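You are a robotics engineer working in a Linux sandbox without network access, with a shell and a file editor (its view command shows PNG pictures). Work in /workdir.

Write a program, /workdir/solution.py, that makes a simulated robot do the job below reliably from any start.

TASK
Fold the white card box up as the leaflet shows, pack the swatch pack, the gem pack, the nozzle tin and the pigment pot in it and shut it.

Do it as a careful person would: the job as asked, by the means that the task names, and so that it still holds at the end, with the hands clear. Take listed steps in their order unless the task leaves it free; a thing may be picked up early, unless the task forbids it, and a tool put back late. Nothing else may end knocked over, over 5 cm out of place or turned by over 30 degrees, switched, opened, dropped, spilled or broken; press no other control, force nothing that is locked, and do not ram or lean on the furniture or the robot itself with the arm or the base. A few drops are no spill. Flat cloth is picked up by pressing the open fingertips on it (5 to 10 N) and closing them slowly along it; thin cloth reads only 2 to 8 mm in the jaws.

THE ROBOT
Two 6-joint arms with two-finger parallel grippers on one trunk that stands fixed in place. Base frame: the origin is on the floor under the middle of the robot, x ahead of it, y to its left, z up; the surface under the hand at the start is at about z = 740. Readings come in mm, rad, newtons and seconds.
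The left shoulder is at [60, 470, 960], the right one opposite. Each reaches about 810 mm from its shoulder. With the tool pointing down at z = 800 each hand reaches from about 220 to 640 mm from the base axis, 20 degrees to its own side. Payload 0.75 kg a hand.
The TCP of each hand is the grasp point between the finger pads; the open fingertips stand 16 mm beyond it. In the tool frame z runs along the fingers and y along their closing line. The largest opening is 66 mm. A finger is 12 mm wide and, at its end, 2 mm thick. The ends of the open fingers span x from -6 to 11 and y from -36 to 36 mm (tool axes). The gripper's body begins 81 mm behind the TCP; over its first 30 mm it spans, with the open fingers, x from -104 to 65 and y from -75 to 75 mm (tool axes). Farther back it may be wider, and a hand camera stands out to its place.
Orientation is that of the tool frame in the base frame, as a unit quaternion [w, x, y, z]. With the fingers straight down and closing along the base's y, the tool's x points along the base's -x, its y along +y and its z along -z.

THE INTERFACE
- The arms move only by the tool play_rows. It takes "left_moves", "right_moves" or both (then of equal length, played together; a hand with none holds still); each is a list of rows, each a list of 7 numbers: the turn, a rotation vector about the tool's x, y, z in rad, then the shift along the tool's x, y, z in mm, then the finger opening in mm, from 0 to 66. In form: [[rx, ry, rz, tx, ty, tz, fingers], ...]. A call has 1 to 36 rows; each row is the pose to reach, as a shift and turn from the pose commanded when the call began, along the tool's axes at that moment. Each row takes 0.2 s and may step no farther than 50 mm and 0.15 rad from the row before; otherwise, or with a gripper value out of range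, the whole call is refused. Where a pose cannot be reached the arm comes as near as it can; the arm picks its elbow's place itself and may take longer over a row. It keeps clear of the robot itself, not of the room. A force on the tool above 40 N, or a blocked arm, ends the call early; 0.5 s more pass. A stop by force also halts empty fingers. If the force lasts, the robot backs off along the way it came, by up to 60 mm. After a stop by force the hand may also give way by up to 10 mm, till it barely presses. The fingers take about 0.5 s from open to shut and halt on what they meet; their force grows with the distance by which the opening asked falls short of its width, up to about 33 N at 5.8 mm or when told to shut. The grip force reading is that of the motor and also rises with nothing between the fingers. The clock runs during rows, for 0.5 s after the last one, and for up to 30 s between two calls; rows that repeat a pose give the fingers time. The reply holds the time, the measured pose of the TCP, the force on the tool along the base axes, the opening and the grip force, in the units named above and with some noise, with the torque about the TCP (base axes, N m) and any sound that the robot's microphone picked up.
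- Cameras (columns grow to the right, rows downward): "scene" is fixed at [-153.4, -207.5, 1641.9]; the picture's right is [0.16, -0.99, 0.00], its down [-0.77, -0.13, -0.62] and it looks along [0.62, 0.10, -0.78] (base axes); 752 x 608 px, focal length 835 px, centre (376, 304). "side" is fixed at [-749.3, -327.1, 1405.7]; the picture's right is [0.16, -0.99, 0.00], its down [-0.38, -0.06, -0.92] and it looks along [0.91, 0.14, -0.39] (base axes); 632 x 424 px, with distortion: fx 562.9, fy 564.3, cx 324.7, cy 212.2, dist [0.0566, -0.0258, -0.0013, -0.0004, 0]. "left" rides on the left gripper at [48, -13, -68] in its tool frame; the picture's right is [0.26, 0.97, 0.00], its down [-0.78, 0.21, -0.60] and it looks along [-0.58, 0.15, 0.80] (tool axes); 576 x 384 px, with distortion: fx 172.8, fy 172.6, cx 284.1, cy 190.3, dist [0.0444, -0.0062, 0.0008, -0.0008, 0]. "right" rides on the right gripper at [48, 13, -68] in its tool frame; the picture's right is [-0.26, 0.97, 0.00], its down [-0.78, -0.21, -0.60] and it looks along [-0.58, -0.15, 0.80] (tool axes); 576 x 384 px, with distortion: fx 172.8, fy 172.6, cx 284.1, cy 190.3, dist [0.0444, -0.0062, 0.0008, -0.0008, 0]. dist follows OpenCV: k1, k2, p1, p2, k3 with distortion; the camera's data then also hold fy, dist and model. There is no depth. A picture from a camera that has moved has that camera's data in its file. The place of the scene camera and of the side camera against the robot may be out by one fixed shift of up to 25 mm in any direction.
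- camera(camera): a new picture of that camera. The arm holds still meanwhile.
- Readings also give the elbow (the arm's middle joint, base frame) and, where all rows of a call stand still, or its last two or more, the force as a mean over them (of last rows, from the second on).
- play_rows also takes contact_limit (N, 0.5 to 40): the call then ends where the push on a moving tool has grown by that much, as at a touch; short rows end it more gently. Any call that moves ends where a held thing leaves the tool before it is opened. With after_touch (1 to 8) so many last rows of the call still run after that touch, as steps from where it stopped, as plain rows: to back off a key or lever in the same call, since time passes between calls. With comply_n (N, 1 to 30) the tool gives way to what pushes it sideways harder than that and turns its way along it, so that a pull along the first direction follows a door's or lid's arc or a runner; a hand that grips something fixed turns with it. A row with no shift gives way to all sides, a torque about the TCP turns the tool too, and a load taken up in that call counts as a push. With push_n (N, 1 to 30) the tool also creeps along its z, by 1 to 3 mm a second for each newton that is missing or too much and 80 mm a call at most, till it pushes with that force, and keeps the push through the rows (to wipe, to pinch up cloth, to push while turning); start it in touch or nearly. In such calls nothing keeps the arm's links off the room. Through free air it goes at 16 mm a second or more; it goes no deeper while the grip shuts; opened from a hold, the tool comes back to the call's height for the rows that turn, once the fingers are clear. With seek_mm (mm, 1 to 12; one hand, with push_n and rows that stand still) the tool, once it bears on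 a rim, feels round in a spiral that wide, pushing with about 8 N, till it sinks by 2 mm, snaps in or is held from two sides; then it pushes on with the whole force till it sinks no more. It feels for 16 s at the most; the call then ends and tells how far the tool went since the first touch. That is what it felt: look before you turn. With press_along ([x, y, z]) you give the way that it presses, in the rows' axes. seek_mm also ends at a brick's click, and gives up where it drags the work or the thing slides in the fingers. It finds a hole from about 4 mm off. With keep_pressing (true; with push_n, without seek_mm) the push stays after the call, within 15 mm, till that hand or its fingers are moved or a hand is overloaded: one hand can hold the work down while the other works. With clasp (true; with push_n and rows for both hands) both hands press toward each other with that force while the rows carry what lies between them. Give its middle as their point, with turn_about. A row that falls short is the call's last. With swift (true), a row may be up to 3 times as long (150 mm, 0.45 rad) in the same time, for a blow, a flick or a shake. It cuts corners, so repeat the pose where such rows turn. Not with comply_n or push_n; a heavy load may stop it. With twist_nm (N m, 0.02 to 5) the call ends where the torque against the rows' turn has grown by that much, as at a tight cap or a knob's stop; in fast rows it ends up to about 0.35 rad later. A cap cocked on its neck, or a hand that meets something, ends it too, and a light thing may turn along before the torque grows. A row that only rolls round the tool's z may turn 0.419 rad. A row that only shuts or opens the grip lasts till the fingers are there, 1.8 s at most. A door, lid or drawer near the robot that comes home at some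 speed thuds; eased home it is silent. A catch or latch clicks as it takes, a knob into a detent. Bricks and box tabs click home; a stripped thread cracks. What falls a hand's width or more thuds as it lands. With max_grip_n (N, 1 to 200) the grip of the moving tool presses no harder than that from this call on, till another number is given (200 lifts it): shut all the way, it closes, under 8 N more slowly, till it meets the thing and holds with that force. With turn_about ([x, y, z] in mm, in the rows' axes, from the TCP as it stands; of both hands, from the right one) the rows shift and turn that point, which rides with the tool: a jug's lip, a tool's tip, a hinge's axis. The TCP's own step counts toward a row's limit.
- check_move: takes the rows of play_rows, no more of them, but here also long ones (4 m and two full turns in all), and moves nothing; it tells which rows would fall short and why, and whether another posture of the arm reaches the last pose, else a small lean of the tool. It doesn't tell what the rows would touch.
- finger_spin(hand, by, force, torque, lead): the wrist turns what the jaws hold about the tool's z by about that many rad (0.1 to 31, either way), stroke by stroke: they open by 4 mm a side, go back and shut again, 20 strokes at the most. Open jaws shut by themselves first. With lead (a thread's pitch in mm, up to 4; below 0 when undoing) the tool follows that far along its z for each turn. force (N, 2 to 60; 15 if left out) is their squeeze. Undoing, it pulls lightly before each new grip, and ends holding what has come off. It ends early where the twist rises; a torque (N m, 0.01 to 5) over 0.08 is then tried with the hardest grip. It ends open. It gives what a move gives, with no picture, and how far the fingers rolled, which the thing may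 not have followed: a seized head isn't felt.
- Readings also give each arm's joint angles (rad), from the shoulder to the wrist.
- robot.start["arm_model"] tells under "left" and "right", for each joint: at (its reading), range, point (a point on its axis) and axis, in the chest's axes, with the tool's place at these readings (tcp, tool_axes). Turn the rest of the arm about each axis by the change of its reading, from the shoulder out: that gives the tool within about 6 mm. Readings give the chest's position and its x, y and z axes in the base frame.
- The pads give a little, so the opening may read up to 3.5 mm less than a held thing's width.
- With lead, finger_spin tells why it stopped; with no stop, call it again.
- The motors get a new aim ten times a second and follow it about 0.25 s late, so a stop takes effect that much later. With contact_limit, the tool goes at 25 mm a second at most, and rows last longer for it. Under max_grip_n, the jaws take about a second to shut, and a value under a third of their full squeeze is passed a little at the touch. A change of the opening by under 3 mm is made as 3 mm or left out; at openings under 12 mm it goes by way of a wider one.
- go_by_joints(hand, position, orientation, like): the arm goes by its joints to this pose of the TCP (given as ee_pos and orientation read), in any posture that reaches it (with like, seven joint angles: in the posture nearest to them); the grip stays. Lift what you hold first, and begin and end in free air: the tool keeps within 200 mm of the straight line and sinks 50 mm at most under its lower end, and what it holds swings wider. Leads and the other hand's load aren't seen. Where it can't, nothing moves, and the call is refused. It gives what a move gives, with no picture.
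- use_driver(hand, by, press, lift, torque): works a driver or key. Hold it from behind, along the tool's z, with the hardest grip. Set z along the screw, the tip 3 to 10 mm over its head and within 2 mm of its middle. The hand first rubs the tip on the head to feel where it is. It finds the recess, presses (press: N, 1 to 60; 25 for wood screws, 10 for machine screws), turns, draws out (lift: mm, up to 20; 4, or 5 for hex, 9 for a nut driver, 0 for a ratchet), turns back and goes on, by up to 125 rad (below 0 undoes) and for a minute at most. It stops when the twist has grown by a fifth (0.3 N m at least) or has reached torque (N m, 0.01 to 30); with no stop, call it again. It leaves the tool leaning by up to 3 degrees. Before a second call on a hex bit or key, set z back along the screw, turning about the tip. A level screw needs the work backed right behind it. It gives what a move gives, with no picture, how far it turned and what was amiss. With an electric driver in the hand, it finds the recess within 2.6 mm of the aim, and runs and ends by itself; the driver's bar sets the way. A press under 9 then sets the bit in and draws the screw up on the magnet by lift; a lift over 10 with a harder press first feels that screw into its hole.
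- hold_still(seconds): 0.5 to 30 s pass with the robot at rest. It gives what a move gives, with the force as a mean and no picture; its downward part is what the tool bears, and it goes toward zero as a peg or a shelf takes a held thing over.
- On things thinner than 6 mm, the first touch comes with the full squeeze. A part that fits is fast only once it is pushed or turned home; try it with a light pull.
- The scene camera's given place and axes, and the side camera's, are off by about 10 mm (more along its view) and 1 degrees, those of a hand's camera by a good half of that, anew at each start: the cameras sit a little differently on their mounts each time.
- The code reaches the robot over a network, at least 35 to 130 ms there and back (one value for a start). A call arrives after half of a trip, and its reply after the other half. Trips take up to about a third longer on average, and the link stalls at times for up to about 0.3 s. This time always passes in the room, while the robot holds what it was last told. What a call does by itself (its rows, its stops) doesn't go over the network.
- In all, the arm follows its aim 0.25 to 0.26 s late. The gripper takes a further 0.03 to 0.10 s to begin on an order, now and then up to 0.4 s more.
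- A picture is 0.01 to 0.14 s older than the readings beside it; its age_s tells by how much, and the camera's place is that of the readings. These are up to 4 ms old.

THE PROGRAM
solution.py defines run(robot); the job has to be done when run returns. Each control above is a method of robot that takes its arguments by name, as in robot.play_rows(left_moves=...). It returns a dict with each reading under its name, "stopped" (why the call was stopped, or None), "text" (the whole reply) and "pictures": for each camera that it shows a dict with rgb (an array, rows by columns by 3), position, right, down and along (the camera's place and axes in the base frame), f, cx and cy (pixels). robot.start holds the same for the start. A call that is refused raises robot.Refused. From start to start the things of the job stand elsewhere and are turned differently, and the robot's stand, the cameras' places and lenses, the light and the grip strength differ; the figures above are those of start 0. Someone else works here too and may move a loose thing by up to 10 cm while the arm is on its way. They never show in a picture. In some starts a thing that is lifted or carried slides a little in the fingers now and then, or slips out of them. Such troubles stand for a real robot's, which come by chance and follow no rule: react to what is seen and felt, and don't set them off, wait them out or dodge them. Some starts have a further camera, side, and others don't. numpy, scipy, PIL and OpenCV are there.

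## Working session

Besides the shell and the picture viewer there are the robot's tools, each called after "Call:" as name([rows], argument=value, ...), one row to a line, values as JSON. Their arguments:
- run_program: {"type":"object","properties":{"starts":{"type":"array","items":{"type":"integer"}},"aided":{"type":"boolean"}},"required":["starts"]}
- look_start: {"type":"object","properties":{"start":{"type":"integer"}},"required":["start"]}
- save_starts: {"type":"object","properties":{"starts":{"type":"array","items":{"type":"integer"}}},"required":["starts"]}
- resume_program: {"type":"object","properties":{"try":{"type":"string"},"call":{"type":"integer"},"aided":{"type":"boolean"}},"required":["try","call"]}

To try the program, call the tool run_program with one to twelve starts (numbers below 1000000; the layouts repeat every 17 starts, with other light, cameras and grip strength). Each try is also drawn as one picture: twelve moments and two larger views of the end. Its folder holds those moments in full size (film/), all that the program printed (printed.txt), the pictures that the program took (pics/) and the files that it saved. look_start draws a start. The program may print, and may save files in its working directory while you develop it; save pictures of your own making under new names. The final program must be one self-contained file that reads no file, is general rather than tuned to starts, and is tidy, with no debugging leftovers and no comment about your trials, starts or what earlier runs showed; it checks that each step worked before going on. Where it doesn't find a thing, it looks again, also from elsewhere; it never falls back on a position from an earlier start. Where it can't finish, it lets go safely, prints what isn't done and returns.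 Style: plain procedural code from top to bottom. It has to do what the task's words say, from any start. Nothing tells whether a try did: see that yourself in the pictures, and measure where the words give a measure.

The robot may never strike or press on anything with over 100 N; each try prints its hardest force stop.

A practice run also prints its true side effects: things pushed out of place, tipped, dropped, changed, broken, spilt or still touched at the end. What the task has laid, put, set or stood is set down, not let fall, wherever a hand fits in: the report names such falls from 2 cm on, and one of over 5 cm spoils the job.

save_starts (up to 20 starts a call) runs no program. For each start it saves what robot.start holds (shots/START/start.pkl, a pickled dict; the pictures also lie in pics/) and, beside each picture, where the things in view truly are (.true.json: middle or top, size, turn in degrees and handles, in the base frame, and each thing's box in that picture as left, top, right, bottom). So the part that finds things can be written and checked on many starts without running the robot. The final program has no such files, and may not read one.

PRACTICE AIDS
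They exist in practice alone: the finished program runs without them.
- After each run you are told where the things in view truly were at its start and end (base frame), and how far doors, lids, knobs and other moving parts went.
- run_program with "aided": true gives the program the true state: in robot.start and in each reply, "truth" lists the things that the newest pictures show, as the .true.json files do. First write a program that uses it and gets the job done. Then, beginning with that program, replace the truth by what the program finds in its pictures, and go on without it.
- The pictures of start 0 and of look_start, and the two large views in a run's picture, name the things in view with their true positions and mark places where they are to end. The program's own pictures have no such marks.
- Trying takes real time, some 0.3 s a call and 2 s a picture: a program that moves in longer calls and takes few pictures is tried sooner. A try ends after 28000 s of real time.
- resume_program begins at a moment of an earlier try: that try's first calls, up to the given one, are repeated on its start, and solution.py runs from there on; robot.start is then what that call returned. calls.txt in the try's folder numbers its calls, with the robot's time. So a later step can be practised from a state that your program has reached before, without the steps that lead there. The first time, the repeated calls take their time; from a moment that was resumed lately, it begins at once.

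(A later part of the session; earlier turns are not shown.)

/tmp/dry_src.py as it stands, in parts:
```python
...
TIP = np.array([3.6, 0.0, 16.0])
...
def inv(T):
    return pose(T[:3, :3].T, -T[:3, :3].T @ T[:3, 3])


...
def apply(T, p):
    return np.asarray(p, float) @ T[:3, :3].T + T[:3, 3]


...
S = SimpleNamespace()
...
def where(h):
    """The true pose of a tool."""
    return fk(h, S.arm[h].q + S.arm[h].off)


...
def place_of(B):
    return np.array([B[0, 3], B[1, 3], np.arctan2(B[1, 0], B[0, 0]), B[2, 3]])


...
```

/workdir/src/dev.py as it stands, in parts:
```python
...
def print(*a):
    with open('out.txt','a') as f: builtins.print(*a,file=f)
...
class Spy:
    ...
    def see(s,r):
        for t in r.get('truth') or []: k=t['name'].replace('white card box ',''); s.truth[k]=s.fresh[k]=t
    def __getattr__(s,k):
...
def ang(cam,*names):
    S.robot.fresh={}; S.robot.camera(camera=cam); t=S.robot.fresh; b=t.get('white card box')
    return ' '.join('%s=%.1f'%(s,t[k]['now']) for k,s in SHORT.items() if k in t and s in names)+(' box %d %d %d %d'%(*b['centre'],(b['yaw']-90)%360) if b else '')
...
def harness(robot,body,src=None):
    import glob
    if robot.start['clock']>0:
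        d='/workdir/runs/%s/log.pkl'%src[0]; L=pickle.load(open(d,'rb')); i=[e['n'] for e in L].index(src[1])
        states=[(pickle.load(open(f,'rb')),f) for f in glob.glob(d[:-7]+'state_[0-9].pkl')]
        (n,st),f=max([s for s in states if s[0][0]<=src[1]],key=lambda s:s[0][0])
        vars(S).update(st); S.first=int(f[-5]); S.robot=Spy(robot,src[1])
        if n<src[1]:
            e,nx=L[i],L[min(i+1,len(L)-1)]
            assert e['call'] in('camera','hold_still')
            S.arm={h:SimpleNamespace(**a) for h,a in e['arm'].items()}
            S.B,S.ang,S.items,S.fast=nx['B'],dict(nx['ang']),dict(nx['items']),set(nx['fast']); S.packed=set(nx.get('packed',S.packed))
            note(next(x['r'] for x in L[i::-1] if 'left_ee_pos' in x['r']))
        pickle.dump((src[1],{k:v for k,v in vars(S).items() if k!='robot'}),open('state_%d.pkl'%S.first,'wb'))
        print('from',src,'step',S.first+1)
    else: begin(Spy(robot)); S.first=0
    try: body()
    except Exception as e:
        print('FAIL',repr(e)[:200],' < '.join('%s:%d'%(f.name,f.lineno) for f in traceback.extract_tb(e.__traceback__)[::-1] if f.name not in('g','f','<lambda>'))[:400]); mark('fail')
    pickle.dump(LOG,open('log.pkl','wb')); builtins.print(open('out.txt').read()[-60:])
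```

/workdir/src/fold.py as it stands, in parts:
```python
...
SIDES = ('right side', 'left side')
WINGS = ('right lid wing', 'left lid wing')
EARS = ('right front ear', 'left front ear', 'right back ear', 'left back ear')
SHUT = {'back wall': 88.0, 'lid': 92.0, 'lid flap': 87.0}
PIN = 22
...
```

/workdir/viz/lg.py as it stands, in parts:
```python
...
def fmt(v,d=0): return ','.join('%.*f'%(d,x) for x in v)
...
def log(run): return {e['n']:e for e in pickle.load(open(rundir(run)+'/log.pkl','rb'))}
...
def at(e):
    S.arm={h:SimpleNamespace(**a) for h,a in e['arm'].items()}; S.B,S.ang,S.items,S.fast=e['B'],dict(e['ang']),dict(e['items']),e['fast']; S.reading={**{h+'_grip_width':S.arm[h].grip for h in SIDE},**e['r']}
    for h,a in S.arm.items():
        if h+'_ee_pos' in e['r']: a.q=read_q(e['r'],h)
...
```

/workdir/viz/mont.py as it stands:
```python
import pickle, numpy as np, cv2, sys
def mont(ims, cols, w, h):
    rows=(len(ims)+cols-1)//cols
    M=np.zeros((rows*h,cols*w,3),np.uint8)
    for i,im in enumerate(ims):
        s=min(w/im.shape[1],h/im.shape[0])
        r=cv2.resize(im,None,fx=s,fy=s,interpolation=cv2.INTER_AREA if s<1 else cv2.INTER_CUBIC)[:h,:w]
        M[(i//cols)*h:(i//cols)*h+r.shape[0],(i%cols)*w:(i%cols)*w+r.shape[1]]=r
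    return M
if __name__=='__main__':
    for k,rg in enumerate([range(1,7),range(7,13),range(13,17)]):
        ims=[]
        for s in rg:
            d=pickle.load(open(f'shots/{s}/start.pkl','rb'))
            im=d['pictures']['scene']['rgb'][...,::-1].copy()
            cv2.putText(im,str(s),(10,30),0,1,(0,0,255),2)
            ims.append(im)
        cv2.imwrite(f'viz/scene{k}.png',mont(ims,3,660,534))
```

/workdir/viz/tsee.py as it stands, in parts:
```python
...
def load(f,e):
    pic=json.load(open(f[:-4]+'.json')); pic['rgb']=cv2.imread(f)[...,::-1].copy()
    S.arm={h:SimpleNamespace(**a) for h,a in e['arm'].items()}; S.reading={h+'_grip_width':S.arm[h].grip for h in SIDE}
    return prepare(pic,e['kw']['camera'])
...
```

```bash
cd /workdir && cat > /tmp/t1.py <<'EOF'
exec(open('/workdir/viz/lg.py').read().split("if __name__")[0])
for d in sorted(glob.glob('/workdir/runs/06[01]*')):
    L=log(d.split('/')[-1])
    for n,e in L.items():
        if e['r'].get('heard') and 'click' in e['r']['heard'] or (d.endswith('061_start14') and n==504):
            m=max(k for k in range(n-9,n+1) if 'arrive' in L[k]['by'])
            s=d[14:]+' n-m=%d'%(n-m)
            for k in (m+1,m+2,n):
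                at(L[k]); Bi=inv(S.B); s+=' | '+fmt(apply(Bi@where('right'),TIP),1)+' F'+fmt(Bi[:3,:3]@L[k]['r']['right_wrist_force'])
            print(s,'x',fmt((Bi@where('right'))[:3,0],1),'z',fmt((Bi@where('right'))[:3,2],1),'L',fmt(apply(Bi@where('left'),TIP)),L[n]['r']['left_grip_width'])
EOF
python3 /tmp/t1.py; ./out.sh 061_start1 6 | sed -n 2p | cut -c1-700;  python3 viz/lg.py 061_start1 748 776 | cut -c1-150 | sed 's/<shut_lid[a-z<]*//; s/<attem[a-z]*//' | grep -v '^[0-9]* play *$'
```

```text
060_start16 n-m=5 | 70.2,60.1,58.9 F1,1,4 | 69.9,60.2,57.9 F-0,0,24 | 68.5,60.2,54.9 F-1,0,28 x -0.9,-0.3,0.0 z 0.2,-0.6,-0.8 L 72,-37,28 9.0
061_start12 n-m=5 | 69.1,60.9,59.3 F-4,3,5 | 69.0,60.2,58.8 F2,1,26 | 68.1,60.1,56.9 F3,-2,32 x -0.9,-0.3,0.0 z 0.2,-0.6,-0.8 L 73,-29,15 8.7
061_start14 n-m=4 | 70.3,62.8,57.9 F-3,1,5 | 69.7,62.0,57.6 F-6,-0,25 | 68.6,61.2,55.7 F-10,1,24 x 0.8,0.6,-0.0 z 0.4,-0.5,-0.8 L 75,-31,23 8.3
061_start3 n-m=3 | 70.8,61.2,60.7 F-1,1,5 | 71.0,61.7,59.8 F3,2,31 | 69.7,61.8,57.7 F2,1,26 x -0.9,-0.3,0.0 z 0.2,-0.6,-0.8 L 71,-35,25 9.0
061_start5 n-m=3 | 74.5,61.5,60.4 F-1,3,10 | 74.1,61.9,59.9 F4,-0,27 | 72.5,62.1,57.3 F3,-1,25 x -0.9,-0.4,0.0 z 0.2,-0.6,-0.8 L 71,-35,34 9.2
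061_start9 n-m=5 | 72.9,60.6,59.9 F-2,2,4 | 72.9,60.3,59.4 F0,-0,24 | 71.8,60.2,57.4 F2,1,34 x -0.9,-0.3,0.0 z 0.2,-0.6,-0.8 L 74,-35,29 8.9
S6@460 [460] nip_up W+ 3 [460] slide_leg -> 401,26,79  [474] slide_leg -> 411,33,79 -> 412,37,79 W+=61 [512] lay_over W+ 162 -> 418,38,79 W+=89 [527] nip_up W- 3 -> 418,39,79 W-=59 [551] lay_over W- 162 -> 419,41,79 W-=91 [567] nip_up flap 3 -> 422,41,78 flap=63 [594] raise_lid  [594] slide_leg -> 406,23,79 W+=83/88 -> 405,23,78 B-=87 bw=23 W+=83/89Traceback (most recent call last):
  File "/workdir/viz/lg.py", line 35, in <module>
    if __name__=='__main__' and len(sys.argv)>3: trace(sys.argv[1],int(sys.argv[2]),int(sys.argv[3]),sys.argv[4:])
                                                 ~~~~~^^^^^^^^^^^^^^^^^^^^^^^^^^^^^^^^^^^^^^^^^^^^^^^^^^^^^^^^^^^^
  File "/workdir/viz/lg.py", line 16, in trace
    e=L[n]
      ~^^^
KeyError: 748
```

```bash
cd /workdir && sed -i 's/        e=L\[n\]$/        if n not in L: print(n,"refused"); continue\n        e=L[n]/' viz/lg.py && grep -n 'refused' runs/061_start1/out.txt | head -3 | cut -c1-220; python3 viz/lg.py 061_start1 746 777 | cut -c1-150 | sed 's/<shut_lid[a-z<]*//; s/<attem[a-z]*//' | grep -v '^[0-9]* play *$'; echo; python3 viz/lg.py 061_start9 680 704 | cut -c1-150 | sed 's/<shut_lid[a-z<]*//; s/<attem[a-z]*//' | grep -v '^[0-9]* play *$'
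```

```text
746 refused
747 refused
748 refused
749 refused
750 refused
751 refused
752 refused
753 refused
754 refused
755 refused
756 refused
757 refused
758 refused
759 refused
760 refused
761 refused
762 refused
763 refused
764 refused
765 refused
766 refused
767 refused
768 refused
769 refused
770 refused
771 refused
772 refused
773 refused
774 refused
775 refused
776 refused
777 refused

680 move |l 73,1,57 miss -1.3,1.4,1.3 F 2,1,25 w0.0/0 f24 |r -100,0,124 miss -0.8,0.1,1.7 F -3,4,1 w0.0/0 f23 
681 move |r -39,-2,90 miss -4.4,-1.7,1.4 F -6,3,2 w0.0/0 f22 
682 move |l 46,-0,191 miss 0.1,-0.0,1.9 F 6,5,-2 w50.5/49 f0 |r -35,-1,92 miss -0.5,-0.6,2.7 F -4,3,4 w0.0/0 f23 
683 move |l 52,-1,122 miss -0.7,-1.3,2.9 F -3,-4,-1 w50.5/49 f0 |r -34,0,92 miss 0.6,0.1,2.7 F -1,2,1 w0.0/0 f22 
684 move |l 52,-2,123 miss -0.8,-1.6,3.6 F -2,-4,-1 w50.5/49 f0 |r -92,1,46 miss 0.2,1.2,2.9 F -3,3,2 w50.2/50 f0 
685 move |r -81,2,45 miss 0.8,2.5,1.8 F -3,3,3 w50.2/50 f0 
686 shut_lid<shut_ |r -79,2,46 miss 2.2,1.8,2.7 F -3,3,3 w50.2/50 f0 
687 move |l 46,-1,114 miss -1.6,-0.6,4.9 F -3,-6,0 w41.6/42 f0 |r -79,1,46 miss 2.7,1.4,2.9 F -4,2,2 w50.2/50 f0 
688 shut_lid<shut_ 
689 move |l 44,1,104 miss -1.3,0.7,3.1 F 2,1,3 w36.2/36 f1 |r -78,1,46 miss 3.3,0.9,3.2 F -4,3,2 w50.2/50 f0 
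690 shut_lid<shut_ 
691 move |l 49,1,86 miss -1.5,0.7,3.7 F 3,1,3 w36.2/35 f2 
692 shut_lid<shut_ 
693 move |l 50,0,77 miss -3.5,0.2,4.3 F 6,4,3 w30.0/30 f2 
694 shut_lid<shut_ 
695 move |l 57,-0,80 miss -3.4,-0.3,5.2 F 4,5,2 w37.3/36 f0 
696 shut_lid<shut_ 
697 move |l 65,0,81 miss -3.7,0.1,5.6 F 2,5,2 w48.1/48 f1 
698 shut_lid<shut_ 
699 move |l 68,-0,70 miss -3.1,-0.4,4.4 F 4,5,2 w47.8/48 f0 
700 shut_lid<shut_ 
701 move |l 71,1,54 miss -1.4,0.6,2.1 F -2,0,4 w48.1/48 f0 
702 wait |l 71,1,52 miss -0.8,0.6,0.3 F -1,-1,2 w48.1/48 f0 |r -79,0,44 miss 2.3,0.3,0.9 F -1,1,1 w50.2/50 f0 
703 move |l 71,1,52 miss -0.6,0.8,-0.1 F -1,-0,3 w48.1/48 f0 |r -98,2,68 miss 0.3,1.8,-0.1 F 3,-4,-3 w50.2/50 f0 
704 move<lift_off |l 71,-2,63 miss -0.7,-2.5,5.0 F -3,-3,-2 w47.8/48 f0 |r -98,2,68 miss -0.5,1.9,0.1 F 3,-4,-4 w50.2/50 f0 
```

```bash
cd /workdir && ls -la runs/061_start1/*.pkl | awk '{print $5,$9}' | tr '\n' ' '; echo; python3 - <<'EOF'
import pickle,glob
print(glob.glob('/workdir/runs/061_start1*'))
L=pickle.load(open('/workdir/runs/061_start1/log.pkl','rb')); print(len(L),L[0]['n'],L[-1]['n'])
EOF
sed -i "s#def rundir(run): .*#def rundir(run): return min(glob.glob('/workdir/runs/'+run+'*'),key=len)#" viz/lg.py;  python3 viz/lg.py 061_start1 745 776 | cut -c1-150 | sed 's/<shut_lid[a-z<]*//; s/<attem[a-z]*//' | grep -v 'shut_lid<shut_ $'
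```

```text
4973562 runs/061_start1/log.pkl 96471877 runs/061_start1/state_1.pkl 15514408 runs/061_start1/state_2.pkl 15514511 runs/061_start1/state_3.pkl 15514603 runs/061_start1/state_4.pkl 15514566 runs/061_start1/state_5.pkl 15514616 runs/061_start1/state_6.pkl 15514637 runs/061_start1/state_7.pkl 15514660 runs/061_start1/state_fail.pkl 
['/workdir/runs/061_start1', '/workdir/runs/061_start14', '/workdir/runs/061_start12']
1016 1 1016
745 swing<travel |l 73,-0,57 miss -0.8,-0.1,1.4 F -3,-3,24 w0.0/0 f19 |r -299,2,155 miss -2.7,2.4,2.0 F 0,1,2 w0.0/0 f21 
746 move |r -122,1,135 miss -23.1,0.5,13.3 F -4,3,1 w0.0/0 f21 
747 move |r -101,0,125 miss -1.8,0.4,2.9 F -4,2,1 w0.0/0 f22 
748 move |r -37,-1,90 miss -1.7,-0.7,0.7 F -7,2,2 w0.0/0 f21 
749 move |l 45,-1,191 miss -1.1,-0.5,1.9 F 4,7,-2 w50.4/49 f0 |r -34,-0,91 miss 1.3,-0.1,2.0 F -4,2,3 w0.0/0 f21 
750 move |l 52,-1,120 miss -0.3,-0.6,1.2 F -1,-2,4 w50.4/49 f0 |r -33,0,91 miss 2.1,0.2,2.0 F -3,1,2 w0.0/0 f21 
751 move |l 53,-0,119 miss 0.4,-0.3,-0.1 F -0,-1,2 w50.4/49 f0 |r -93,3,46 miss -0.8,2.8,2.8 F -3,2,2 w50.4/50 f0 
752 move |r -83,3,45 miss -1.1,2.5,2.0 F -3,3,3 w50.4/50 f0 
753 shut_lid<shut_ |r -81,4,45 miss 0.8,4.1,2.4 F -3,3,2 w50.4/50 f0 
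754 move |l 45,-1,112 miss -2.6,-0.7,2.4 F -2,-6,0 w41.6/42 f0 |r -80,4,46 miss 1.4,3.8,2.6 F -4,1,2 w50.4/50 f0 
756 move |l 44,1,104 miss -1.1,0.8,3.0 F 2,0,3 w36.0/36 f0 |r -80,4,46 miss 2.1,3.8,2.9 F -3,2,2 w50.4/50 f0 
758 move |l 47,1,88 miss -3.5,0.9,5.6 F 2,2,6 w44.4/35 f24 
760 move |l 50,-1,80 miss -3.2,-0.5,7.2 F 6,4,9 w46.8/30 f29 |r -80,1,46 miss 1.2,1.0,2.8 F -7,1,1 w50.4/50 f0 
761 shut_lid<shut_ |l 50,-1,80 miss -3.3,-0.8,7.2 F 7,4,8 w47.2/30 f28 
762 move |l 55,-6,94 miss -5.3,-5.5,19.2 F 5,6,7 w54.8/36 f28 |r -81,0,45 miss 0.7,0.4,2.2 F -5,1,1 w50.4/50 f0 
763 shut_lid<shut_ |l 54,-5,95 miss -6.1,-5.5,19.6 F 2,1,5 w54.8/36 f29 |r -82,2,44 miss -0.2,1.6,0.8 F -4,2,1 w50.4/50 f0 
764 move |l 68,-6,83 miss -0.2,-5.7,7.7 F 7,7,7 w62.8/48 f28 
766 move |l 84,-8,67 miss 12.5,-7.7,1.8 F 0,0,2 w49.2/48 f3 |r -84,-2,42 miss -2.3,-1.7,-0.8 F -1,-1,-0 w50.4/50 f0 
767 move |l 83,-10,71 miss 11.6,-10.0,5.4 F 14,5,2 w49.6/48 f4 |r -83,-5,44 miss -1.8,-4.6,0.5 F -9,0,1 w50.4/50 f0 
768 shut_lid<shut_ |l 82,-11,71 miss 11.3,-10.7,6.3 F 13,7,1 w49.6/48 f4 
769 move |l 84,-13,64 miss 11.5,-12.7,12.4 F 8,-1,4 w49.6/48 f4 
770 wait |l 84,-13,62 miss 11.8,-12.7,10.3 F 8,-2,3 w49.6/48 f5 
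771 move |l 73,-7,63 miss 0.9,-6.9,10.5 F 2,1,2 w48.4/48 f1 |r -94,-1,80 miss 3.9,-1.4,11.6 F 3,-3,-4 w50.4/50 f0 
772 move<lift_off |l 70,-7,72 miss -2.1,-7.4,14.1 F 0,0,-3 w48.4/48 f0 |r -95,-1,80 miss 3.4,-1.2,11.6 F 4,-3,-5 w50.4/50 f0 
773 move<lift_off |l 72,-4,155 miss 0.0,-4.4,12.9 F 0,-0,-4 w48.0/48 f0 
774 move<lift_off |l 72,-5,156 miss 0.0,-4.6,13.7 F 1,0,-4 w48.0/48 f0 |r -95,-1,86 miss 2.8,-1.1,11.9 F 4,-3,-4 w50.4/50 f0 
775 move<lift_off |l 72,-5,157 miss -0.4,-4.9,14.8 F -0,0,-2 w48.0/48 f0 |r -96,-3,149 miss 2.0,-2.5,11.4 F -0,0,-3 w50.4/50 f0 
776 anchor<travel<park<loo |l 72,-5,157 miss -0.4,-5.2,15.2 F -0,-1,-2 w48.0/48 f0 |r -96,-2,149 miss 2.4,-1.8,11.2 F 1,-1,1 w50.4/50 f0 
```

```bash
cd /workdir && python3 viz/lg.py 061_start1 793 796 | cut -c1-150 | sed 's/<shut_lid[a-z<]*//; s/<attem[a-z]*//'; ./out.sh 061_start1 7 | grep '^S7' | cut -c1-600; grep -c . runs/061_start1/calls.txt; cat > /tmp/t1.py <<'EOF'
exec(open('/workdir/viz/lg.py').read().split("if __name__")[0])
for d in sorted(glob.glob('/workdir/runs/06[01]*')):
    L=log(d.split('/')[-1]); ns=[n for n,e in L.items() if 'shut_lid' in e['by']]
    if not ns: continue
    t={}
    for n in range(1,ns[0]):
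        if n in L: t.update({x['name'].replace('white card box ',''):x for x in L[n]['r'].get('truth') or []})
    e=L[ns[0]]; at(e); b=t['white card box']
    s=d[14:]+' flap %.0f/%.0f W %.0f %.0f err '%(S.ang['lid flap'],t['lid flap']['now'],t['right lid wing']['now'],t['left lid wing']['now'])+fmt(S.B[:2,3]-b['centre'][:2])+' %.1f'%((np.degrees(place_of(S.B)[2])-b['yaw']+90+180)%360-180)
    w=next(n for n in ns if L[n]['call']=='hold_still')
    for k in (w-13,w-11,w-9,w-7):
        at(L[k]); Bi=inv(S.B); s+=' |'+fmt(apply(Bi@where('left'),TIP))+' w%.0f f%.0f r%.0f'%(L[k]['r']['left_grip_width'],L[k]['r']['left_finger_force'],apply(Bi@where('right'),TIP)[0])
    print(s)
EOF
python3 /tmp/t1.py
```

```text
793 lean<press |l 72,2,57 miss -1.9,1.6,1.1 F -1,-3,27 w0.0/0 f22 |r -400,12,327 miss -0.2,2.8,-2.1 F 1,-3,1 w66.0/66 f0 
794 swing<travel |r -110,-0,316 miss 1.7,-0.4,0.2 F -4,3,-1 w0.0/0 f22 
795 move |r -96,-0,119 miss 1.0,-0.0,2.6 F 1,-0,2 w0.0/0 f22 
796 move |l 86,-6,58 miss 12.3,-6.1,2.2 F 2,1,2 w0.0/0 f22 |r -49,-21,105 miss -14.3,-21.5,16.2 F 1,-2,2 w0.0/0 f0 
S7@632 [632] carry_item swatch pack hover l ['-2,1:1'] to 368,3,743 -> 408,21,78 W+=83/89 [652] carry_item gem pack [655] seek_item gem pack [655] overview hover l ['-1,0:0'] to 432,-17,743 -> 407,21,78 W+=83/89 [689] carry_item nozzle tin hover l ['-4,1'] to 445,43,743 -> 409,21,78 W+=83/89 [712] carry_item pigment pot hover l ['-5,0'] to 385,62,743 -> 408,20,78 W+=83/89
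S7@704 [704] carry_item swatch pack hover r ['6,-5:-1'] to 365,-22,743 -> 400,5,86 [723] carry_item gem pack hover r ['4,-2:-1'] to 430,-29,743 -> 400,4,86 [743] carry_item nozzle tin hover l ['9,-7'] to 434,31,743 -> 400,4,86 [764] carry_item pigment pot hover l ['9,-7'] to 370,42,743 -> 403,2,86 [784] carry_item pigment pot hover l ['8,-3'] to 374,41,743 -> 403,2,86 [805] carry_item pigment pot hover l ['9,-8'] to 374,41,743 -> 403,2,86
1016
060_start16 flap 67/67 W 88 88 err -2,-4 -0.4 |39,1,105 w35 f0 r-78 |45,2,86 w35 f1 r-78 |46,1,77 w30 f2 r-78 |56,1,77 w34 f2 r-77
061_start1 flap 62/63 W 89 91 err -3,-1 -0.1 |44,1,104 w36 f1 r-79 |47,1,88 w44 f24 r-79 |50,-1,80 w47 f28 r-81 |54,-5,95 w55 f29 r-82
061_start12 flap 60/61 W 88 89 err 7,-5 -0.0 |43,1,105 w36 f1 r-79 |48,1,86 w36 f1 r-78 |51,1,75 w30 f2 r-78 |58,0,78 w37 f0 r-79
061_start3 flap 59/59 W 89 88 err -0,-0 0.1 |44,-1,103 w36 f1 r-77 |50,-0,85 w36 f1 r-77 |52,-1,76 w31 f2 r-77 |59,-3,79 w35 f0 r-77
061_start5 flap 61/61 W 88 85 err -1,1 0.1 |45,-0,102 w35 f1 r-76 |51,0,84 w36 f1 r-76 |52,1,77 w29 f2 r-76 |58,-1,78 w36 f0 r-76
061_start9 flap 61/62 W 86 89 err -1,1 0.3 |44,1,104 w36 f1 r-78 |49,1,86 w36 f2 r-78 |50,0,77 w30 f2 r-78 |57,-0,80 w37 f0 r-78
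```

```bash
cd /workdir && wc -l src/*.py && cat src/ctl.py
```

```text
   97 src/box.py
  173 src/ctl.py
   96 src/dev.py
    1 src/expA.py
    4 src/expB.py
  141 src/find.py
  346 src/fold.py
   95 src/job.py
  155 src/kin.py
  110 src/look.py
  249 src/plan.py
  129 src/see.py
  334 src/task.py
  101 src/vis.py
 2031 total

# ---------------------------------------------------------------- moving the arms

SAG = np.array([0, 3.5, 1.4, 17.0, 25.0, 0]) * 1e-3
BAND = np.array([3.5, 2.0, 4.0, 3.0, 3.5, 3.5]) * 1e-3
BAND_LOAD = np.array([0, 2.4, 1.3, 0, 0, 0]) * 1e-3
RUN_UP = np.array([8, 24, 12, 10, 10, 10]) * 1e-3
GIVE = np.array([4.0, 4.5, 2.5, 15.0, 10.0, 0]) * 1e-6
S = SimpleNamespace()


class Trouble(Exception):
    """A step that did not work."""


class Stuck(Exception):
    """A step that did not work however often it was tried."""


def begin(robot):
    """Set up what is known: the arms' state, and nothing yet of the room."""
    S.robot, S.reading, S.clicks, S.arm = robot, robot.start, 0, {}
    for h in SIDE:
        q = read_q(robot.start, h)
        S.arm[h] = SimpleNamespace(q=q, aim=q, cmd=read_pose(robot.start, h), way=np.zeros(6), bias=np.zeros(6), off=np.zeros(6),
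                                   push=np.zeros(3), grip=66.0, mount=MOUNT[h], adrift=True)
    S.B, S.ang, S.fast, S.trusted = shift(740 * UP), dict(FLAT), set(), False
    S.items, S.packed, S.held = {}, set(), None
    S.leaflet, S.walls, S.slack = np.zeros((0, 3)), np.zeros((0, 4)), 0.0


def note(r):
    S.reading = r
    S.clicks += str(r.get('heard')).count('click')
    for h, a in S.arm.items():
        a.q = read_q(r, h)
    return r


def wait(seconds):
    note(S.robot.hold_still(seconds=seconds))


def where(h):
    """The true pose of a tool."""
    return fk(h, S.arm[h].q + S.arm[h].off)


def aimed(h):
    """The true pose that a tool was last sent to."""
    return fk(h, S.arm[h].aim + S.arm[h].off)


def joints_for(h, T, near=None):
    a = S.arm[h]
    q = ik(h, T, (a.aim if near is None else near) + a.off)
    if q is None or (q - a.off < Q_LO).any() or (q - a.off > Q_HI).any():
        raise Trouble('the %s hand cannot reach %s' % (h, np.round(T[:3, 3])))
    return q - a.off


def order(h, q, way):
    """The joint command that brings the soft, sticky arm to q when it comes from the given way."""
    g, push = gravity(h, q), jac(h, q)[:3].T @ S.arm[h].push
    return q - SAG * g + (BAND + BAND_LOAD * np.abs(g - push / 1000)) * way - S.arm[h].bias + GIVE * push


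def anchor(h, q):
    """Go to q by joints, which makes the commanded pose known exactly."""
    a = S.arm[h]
    T = fk(h, order(h, q, np.zeros(6)))
    x, y, z, w = Rot.from_matrix(T[:3, :3]).as_quat()
    note(S.robot.go_by_joints(hand=h, position=T[:3, 3].tolist(), orientation=[w, x, y, z], like=np.insert(q, 2, 0).tolist()))
    a.cmd, a.aim, a.way, a.adrift = T, q, np.zeros(6), False


def play(paths, grips=None, ramp=1, **options):
    """Play joint paths {hand: [q, ...]} together, with openings {hand: mm or [mm, ...]}."""
    plans = {}
    for h, path in paths.items():
        a = S.arm[h]
        grip = (grips or {}).get(h, a.grip)
        grip = list(grip) if np.ndim(grip) else [grip] * len(path)
        qs, plan = [a.aim] + list(path), []
        for i in range(1, len(qs)):
            ahead = qs[min(i + 1, len(qs) - 1)]
            a.way = np.clip(a.way + (qs[i] + ahead - 2 * qs[i - 1]) / 0.002, -1, 1)
            plan.append((fk(h, np.clip(order(h, qs[i], a.way), Q_LO, Q_HI)), float(grip[i - 1])))
        plans[h], a.aim, a.grip = plan, qs[-1], grip[-1]
    count = max(len(p) for p in plans.values())
    steps = [{h: p[min(i, len(p) - 1)] for h, p in plans.items()} for i in range(count)]
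    while steps:
        steps = short_rows(steps, ramp)
        part, steps, ramp = steps[:36], steps[36:], 1
        rows = {h + '_moves': [dlog(inv(S.arm[h].cmd) @ s[h][0]).tolist() + [s[h][1]] for s in part] for h in part[0]}
        r = note(S.robot.play_rows(**rows, **options))
        fault = r['stopped'] or next((k + ' ' + r[k] for k in r if 'out of reach' in k), None)
        for h in part[0]:
            S.arm[h].cmd = part[-1][h][0]
        if r['stopped']:
            kept = {h: (a.cmd, a.grip) for h, a in S.arm.items()}
            for h, a in S.arm.items():
                a.cmd, a.adrift = fk(h, a.q), True
            if 'held thing' in fault and not S.held:
                steps = [{**kept, **s} for s in part[int(re.search(r'row (\d+)', fault + ' row 36')[1]) - 1:] + steps] or [kept]
                continue
        if fault:
            for h in part[0]:
                S.arm[h].aim, S.arm[h].push, S.arm[h].adrift = S.arm[h].q, np.zeros(3), True
            raise Trouble(fault)


def short_rows(steps, ramp):
    """Cut steps {hand: (pose, opening)} into rows that the robot takes, the first into `ramp` at least."""
    rows, last = [], {h: a.cmd for h, a in S.arm.items()}
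    for step in steps:
        moves = {h: dlog(inv(last[h]) @ T) for h, (T, _) in step.items()}
        n = int(max(max(np.linalg.norm(d[:3]) / 0.14, np.linalg.norm(d[3:]) / 47) for d in moves.values())) + (1 if rows else ramp)
        rows += [{h: (last[h] @ dpose(d * (k + 1) / n), step[h][1]) for h, d in moves.items()} for k in range(n)]
        last = {h: T for h, (T, _) in step.items()}
    return rows


def move(h, poses, step=20.0, widths=None, **options):
    """Take the fingertips straight from pose to pose, `step` mm a row, with an opening for each pose."""
    poses = [poses] if np.ndim(poses) == 2 else poses
    path, grips, q, A, before = [], [], S.arm[h].aim, aimed(h), S.arm[h].grip
    for T, width in zip(poses, np.broadcast_to(before if widths is None else widths, len(poses))):
        a, b, w = apply(A, TIP), apply(T, TIP), turn_of(A[:3, :3].T @ T[:3, :3])
        n = int(max(np.linalg.norm(b - a) / step, np.linalg.norm(w) / min(0.12, step / 60))) + 1
        for f in np.arange(1, n + 1) / n:
            R = A[:3, :3] @ turn(w * f)
            q = joints_for(h, pose(R, a + (b - a) * f - R @ TIP), q)
            path.append(q)
            grips.append(before + (width - before) * f)
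        A, before = T, width
    play({h: path}, {h: grips}, **options)


def set_grip(h, width, force=200):
    play({h: [S.arm[h].aim]}, {h: width}, max_grip_n=force)


def lean(h, force):
    """Make a hand that is in touch push with about this force (base frame, N), without sliding."""
    S.arm[h].push = np.asarray(force, float)
    play({h: [S.arm[h].aim]})


def settle(h, tol=1.5, tries=3):
    """In free air: back off a little and come again, allowing for the miss, till the fingertips are where they were sent."""
    a = S.arm[h]
    for _ in range(tries):
        miss = apply(where(h), TIP) - apply(aimed(h), TIP)
        if np.hypot(miss[0], miss[1]) < tol and abs(miss[2]) < 3:
            return
        if np.linalg.norm(miss) > 13:
            raise Trouble('something is in the way of the %s hand' % h)
        a.bias = a.bias + a.q - a.aim
        play({h: [a.aim - RUN_UP * np.where(a.way < 0, -1, 1)] * 2 + [a.aim] * 2})


def swing(goals, grips=None):
    """Move by joints to {hand: q}, or through {hand: [q, ...]}."""
    paths = {}
    for h, stops in goals.items():
        S.arm[h].bias = np.zeros(6)
        stops, paths[h] = [S.arm[h].aim] + list(np.atleast_2d(stops)), []
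        for p, q in zip(stops, stops[1:]):
            v = jac(h, (p + q) / 2) @ (q - p)
            n = int(max(np.linalg.norm(v[:3]) / 36, np.linalg.norm(v[3:]) / 0.125, np.abs(q - p).max() / 0.15)) + 1
            paths[h] += [p + (q - p) * (i + 1) / n for i in range(n)]
    play(paths, grips)
```

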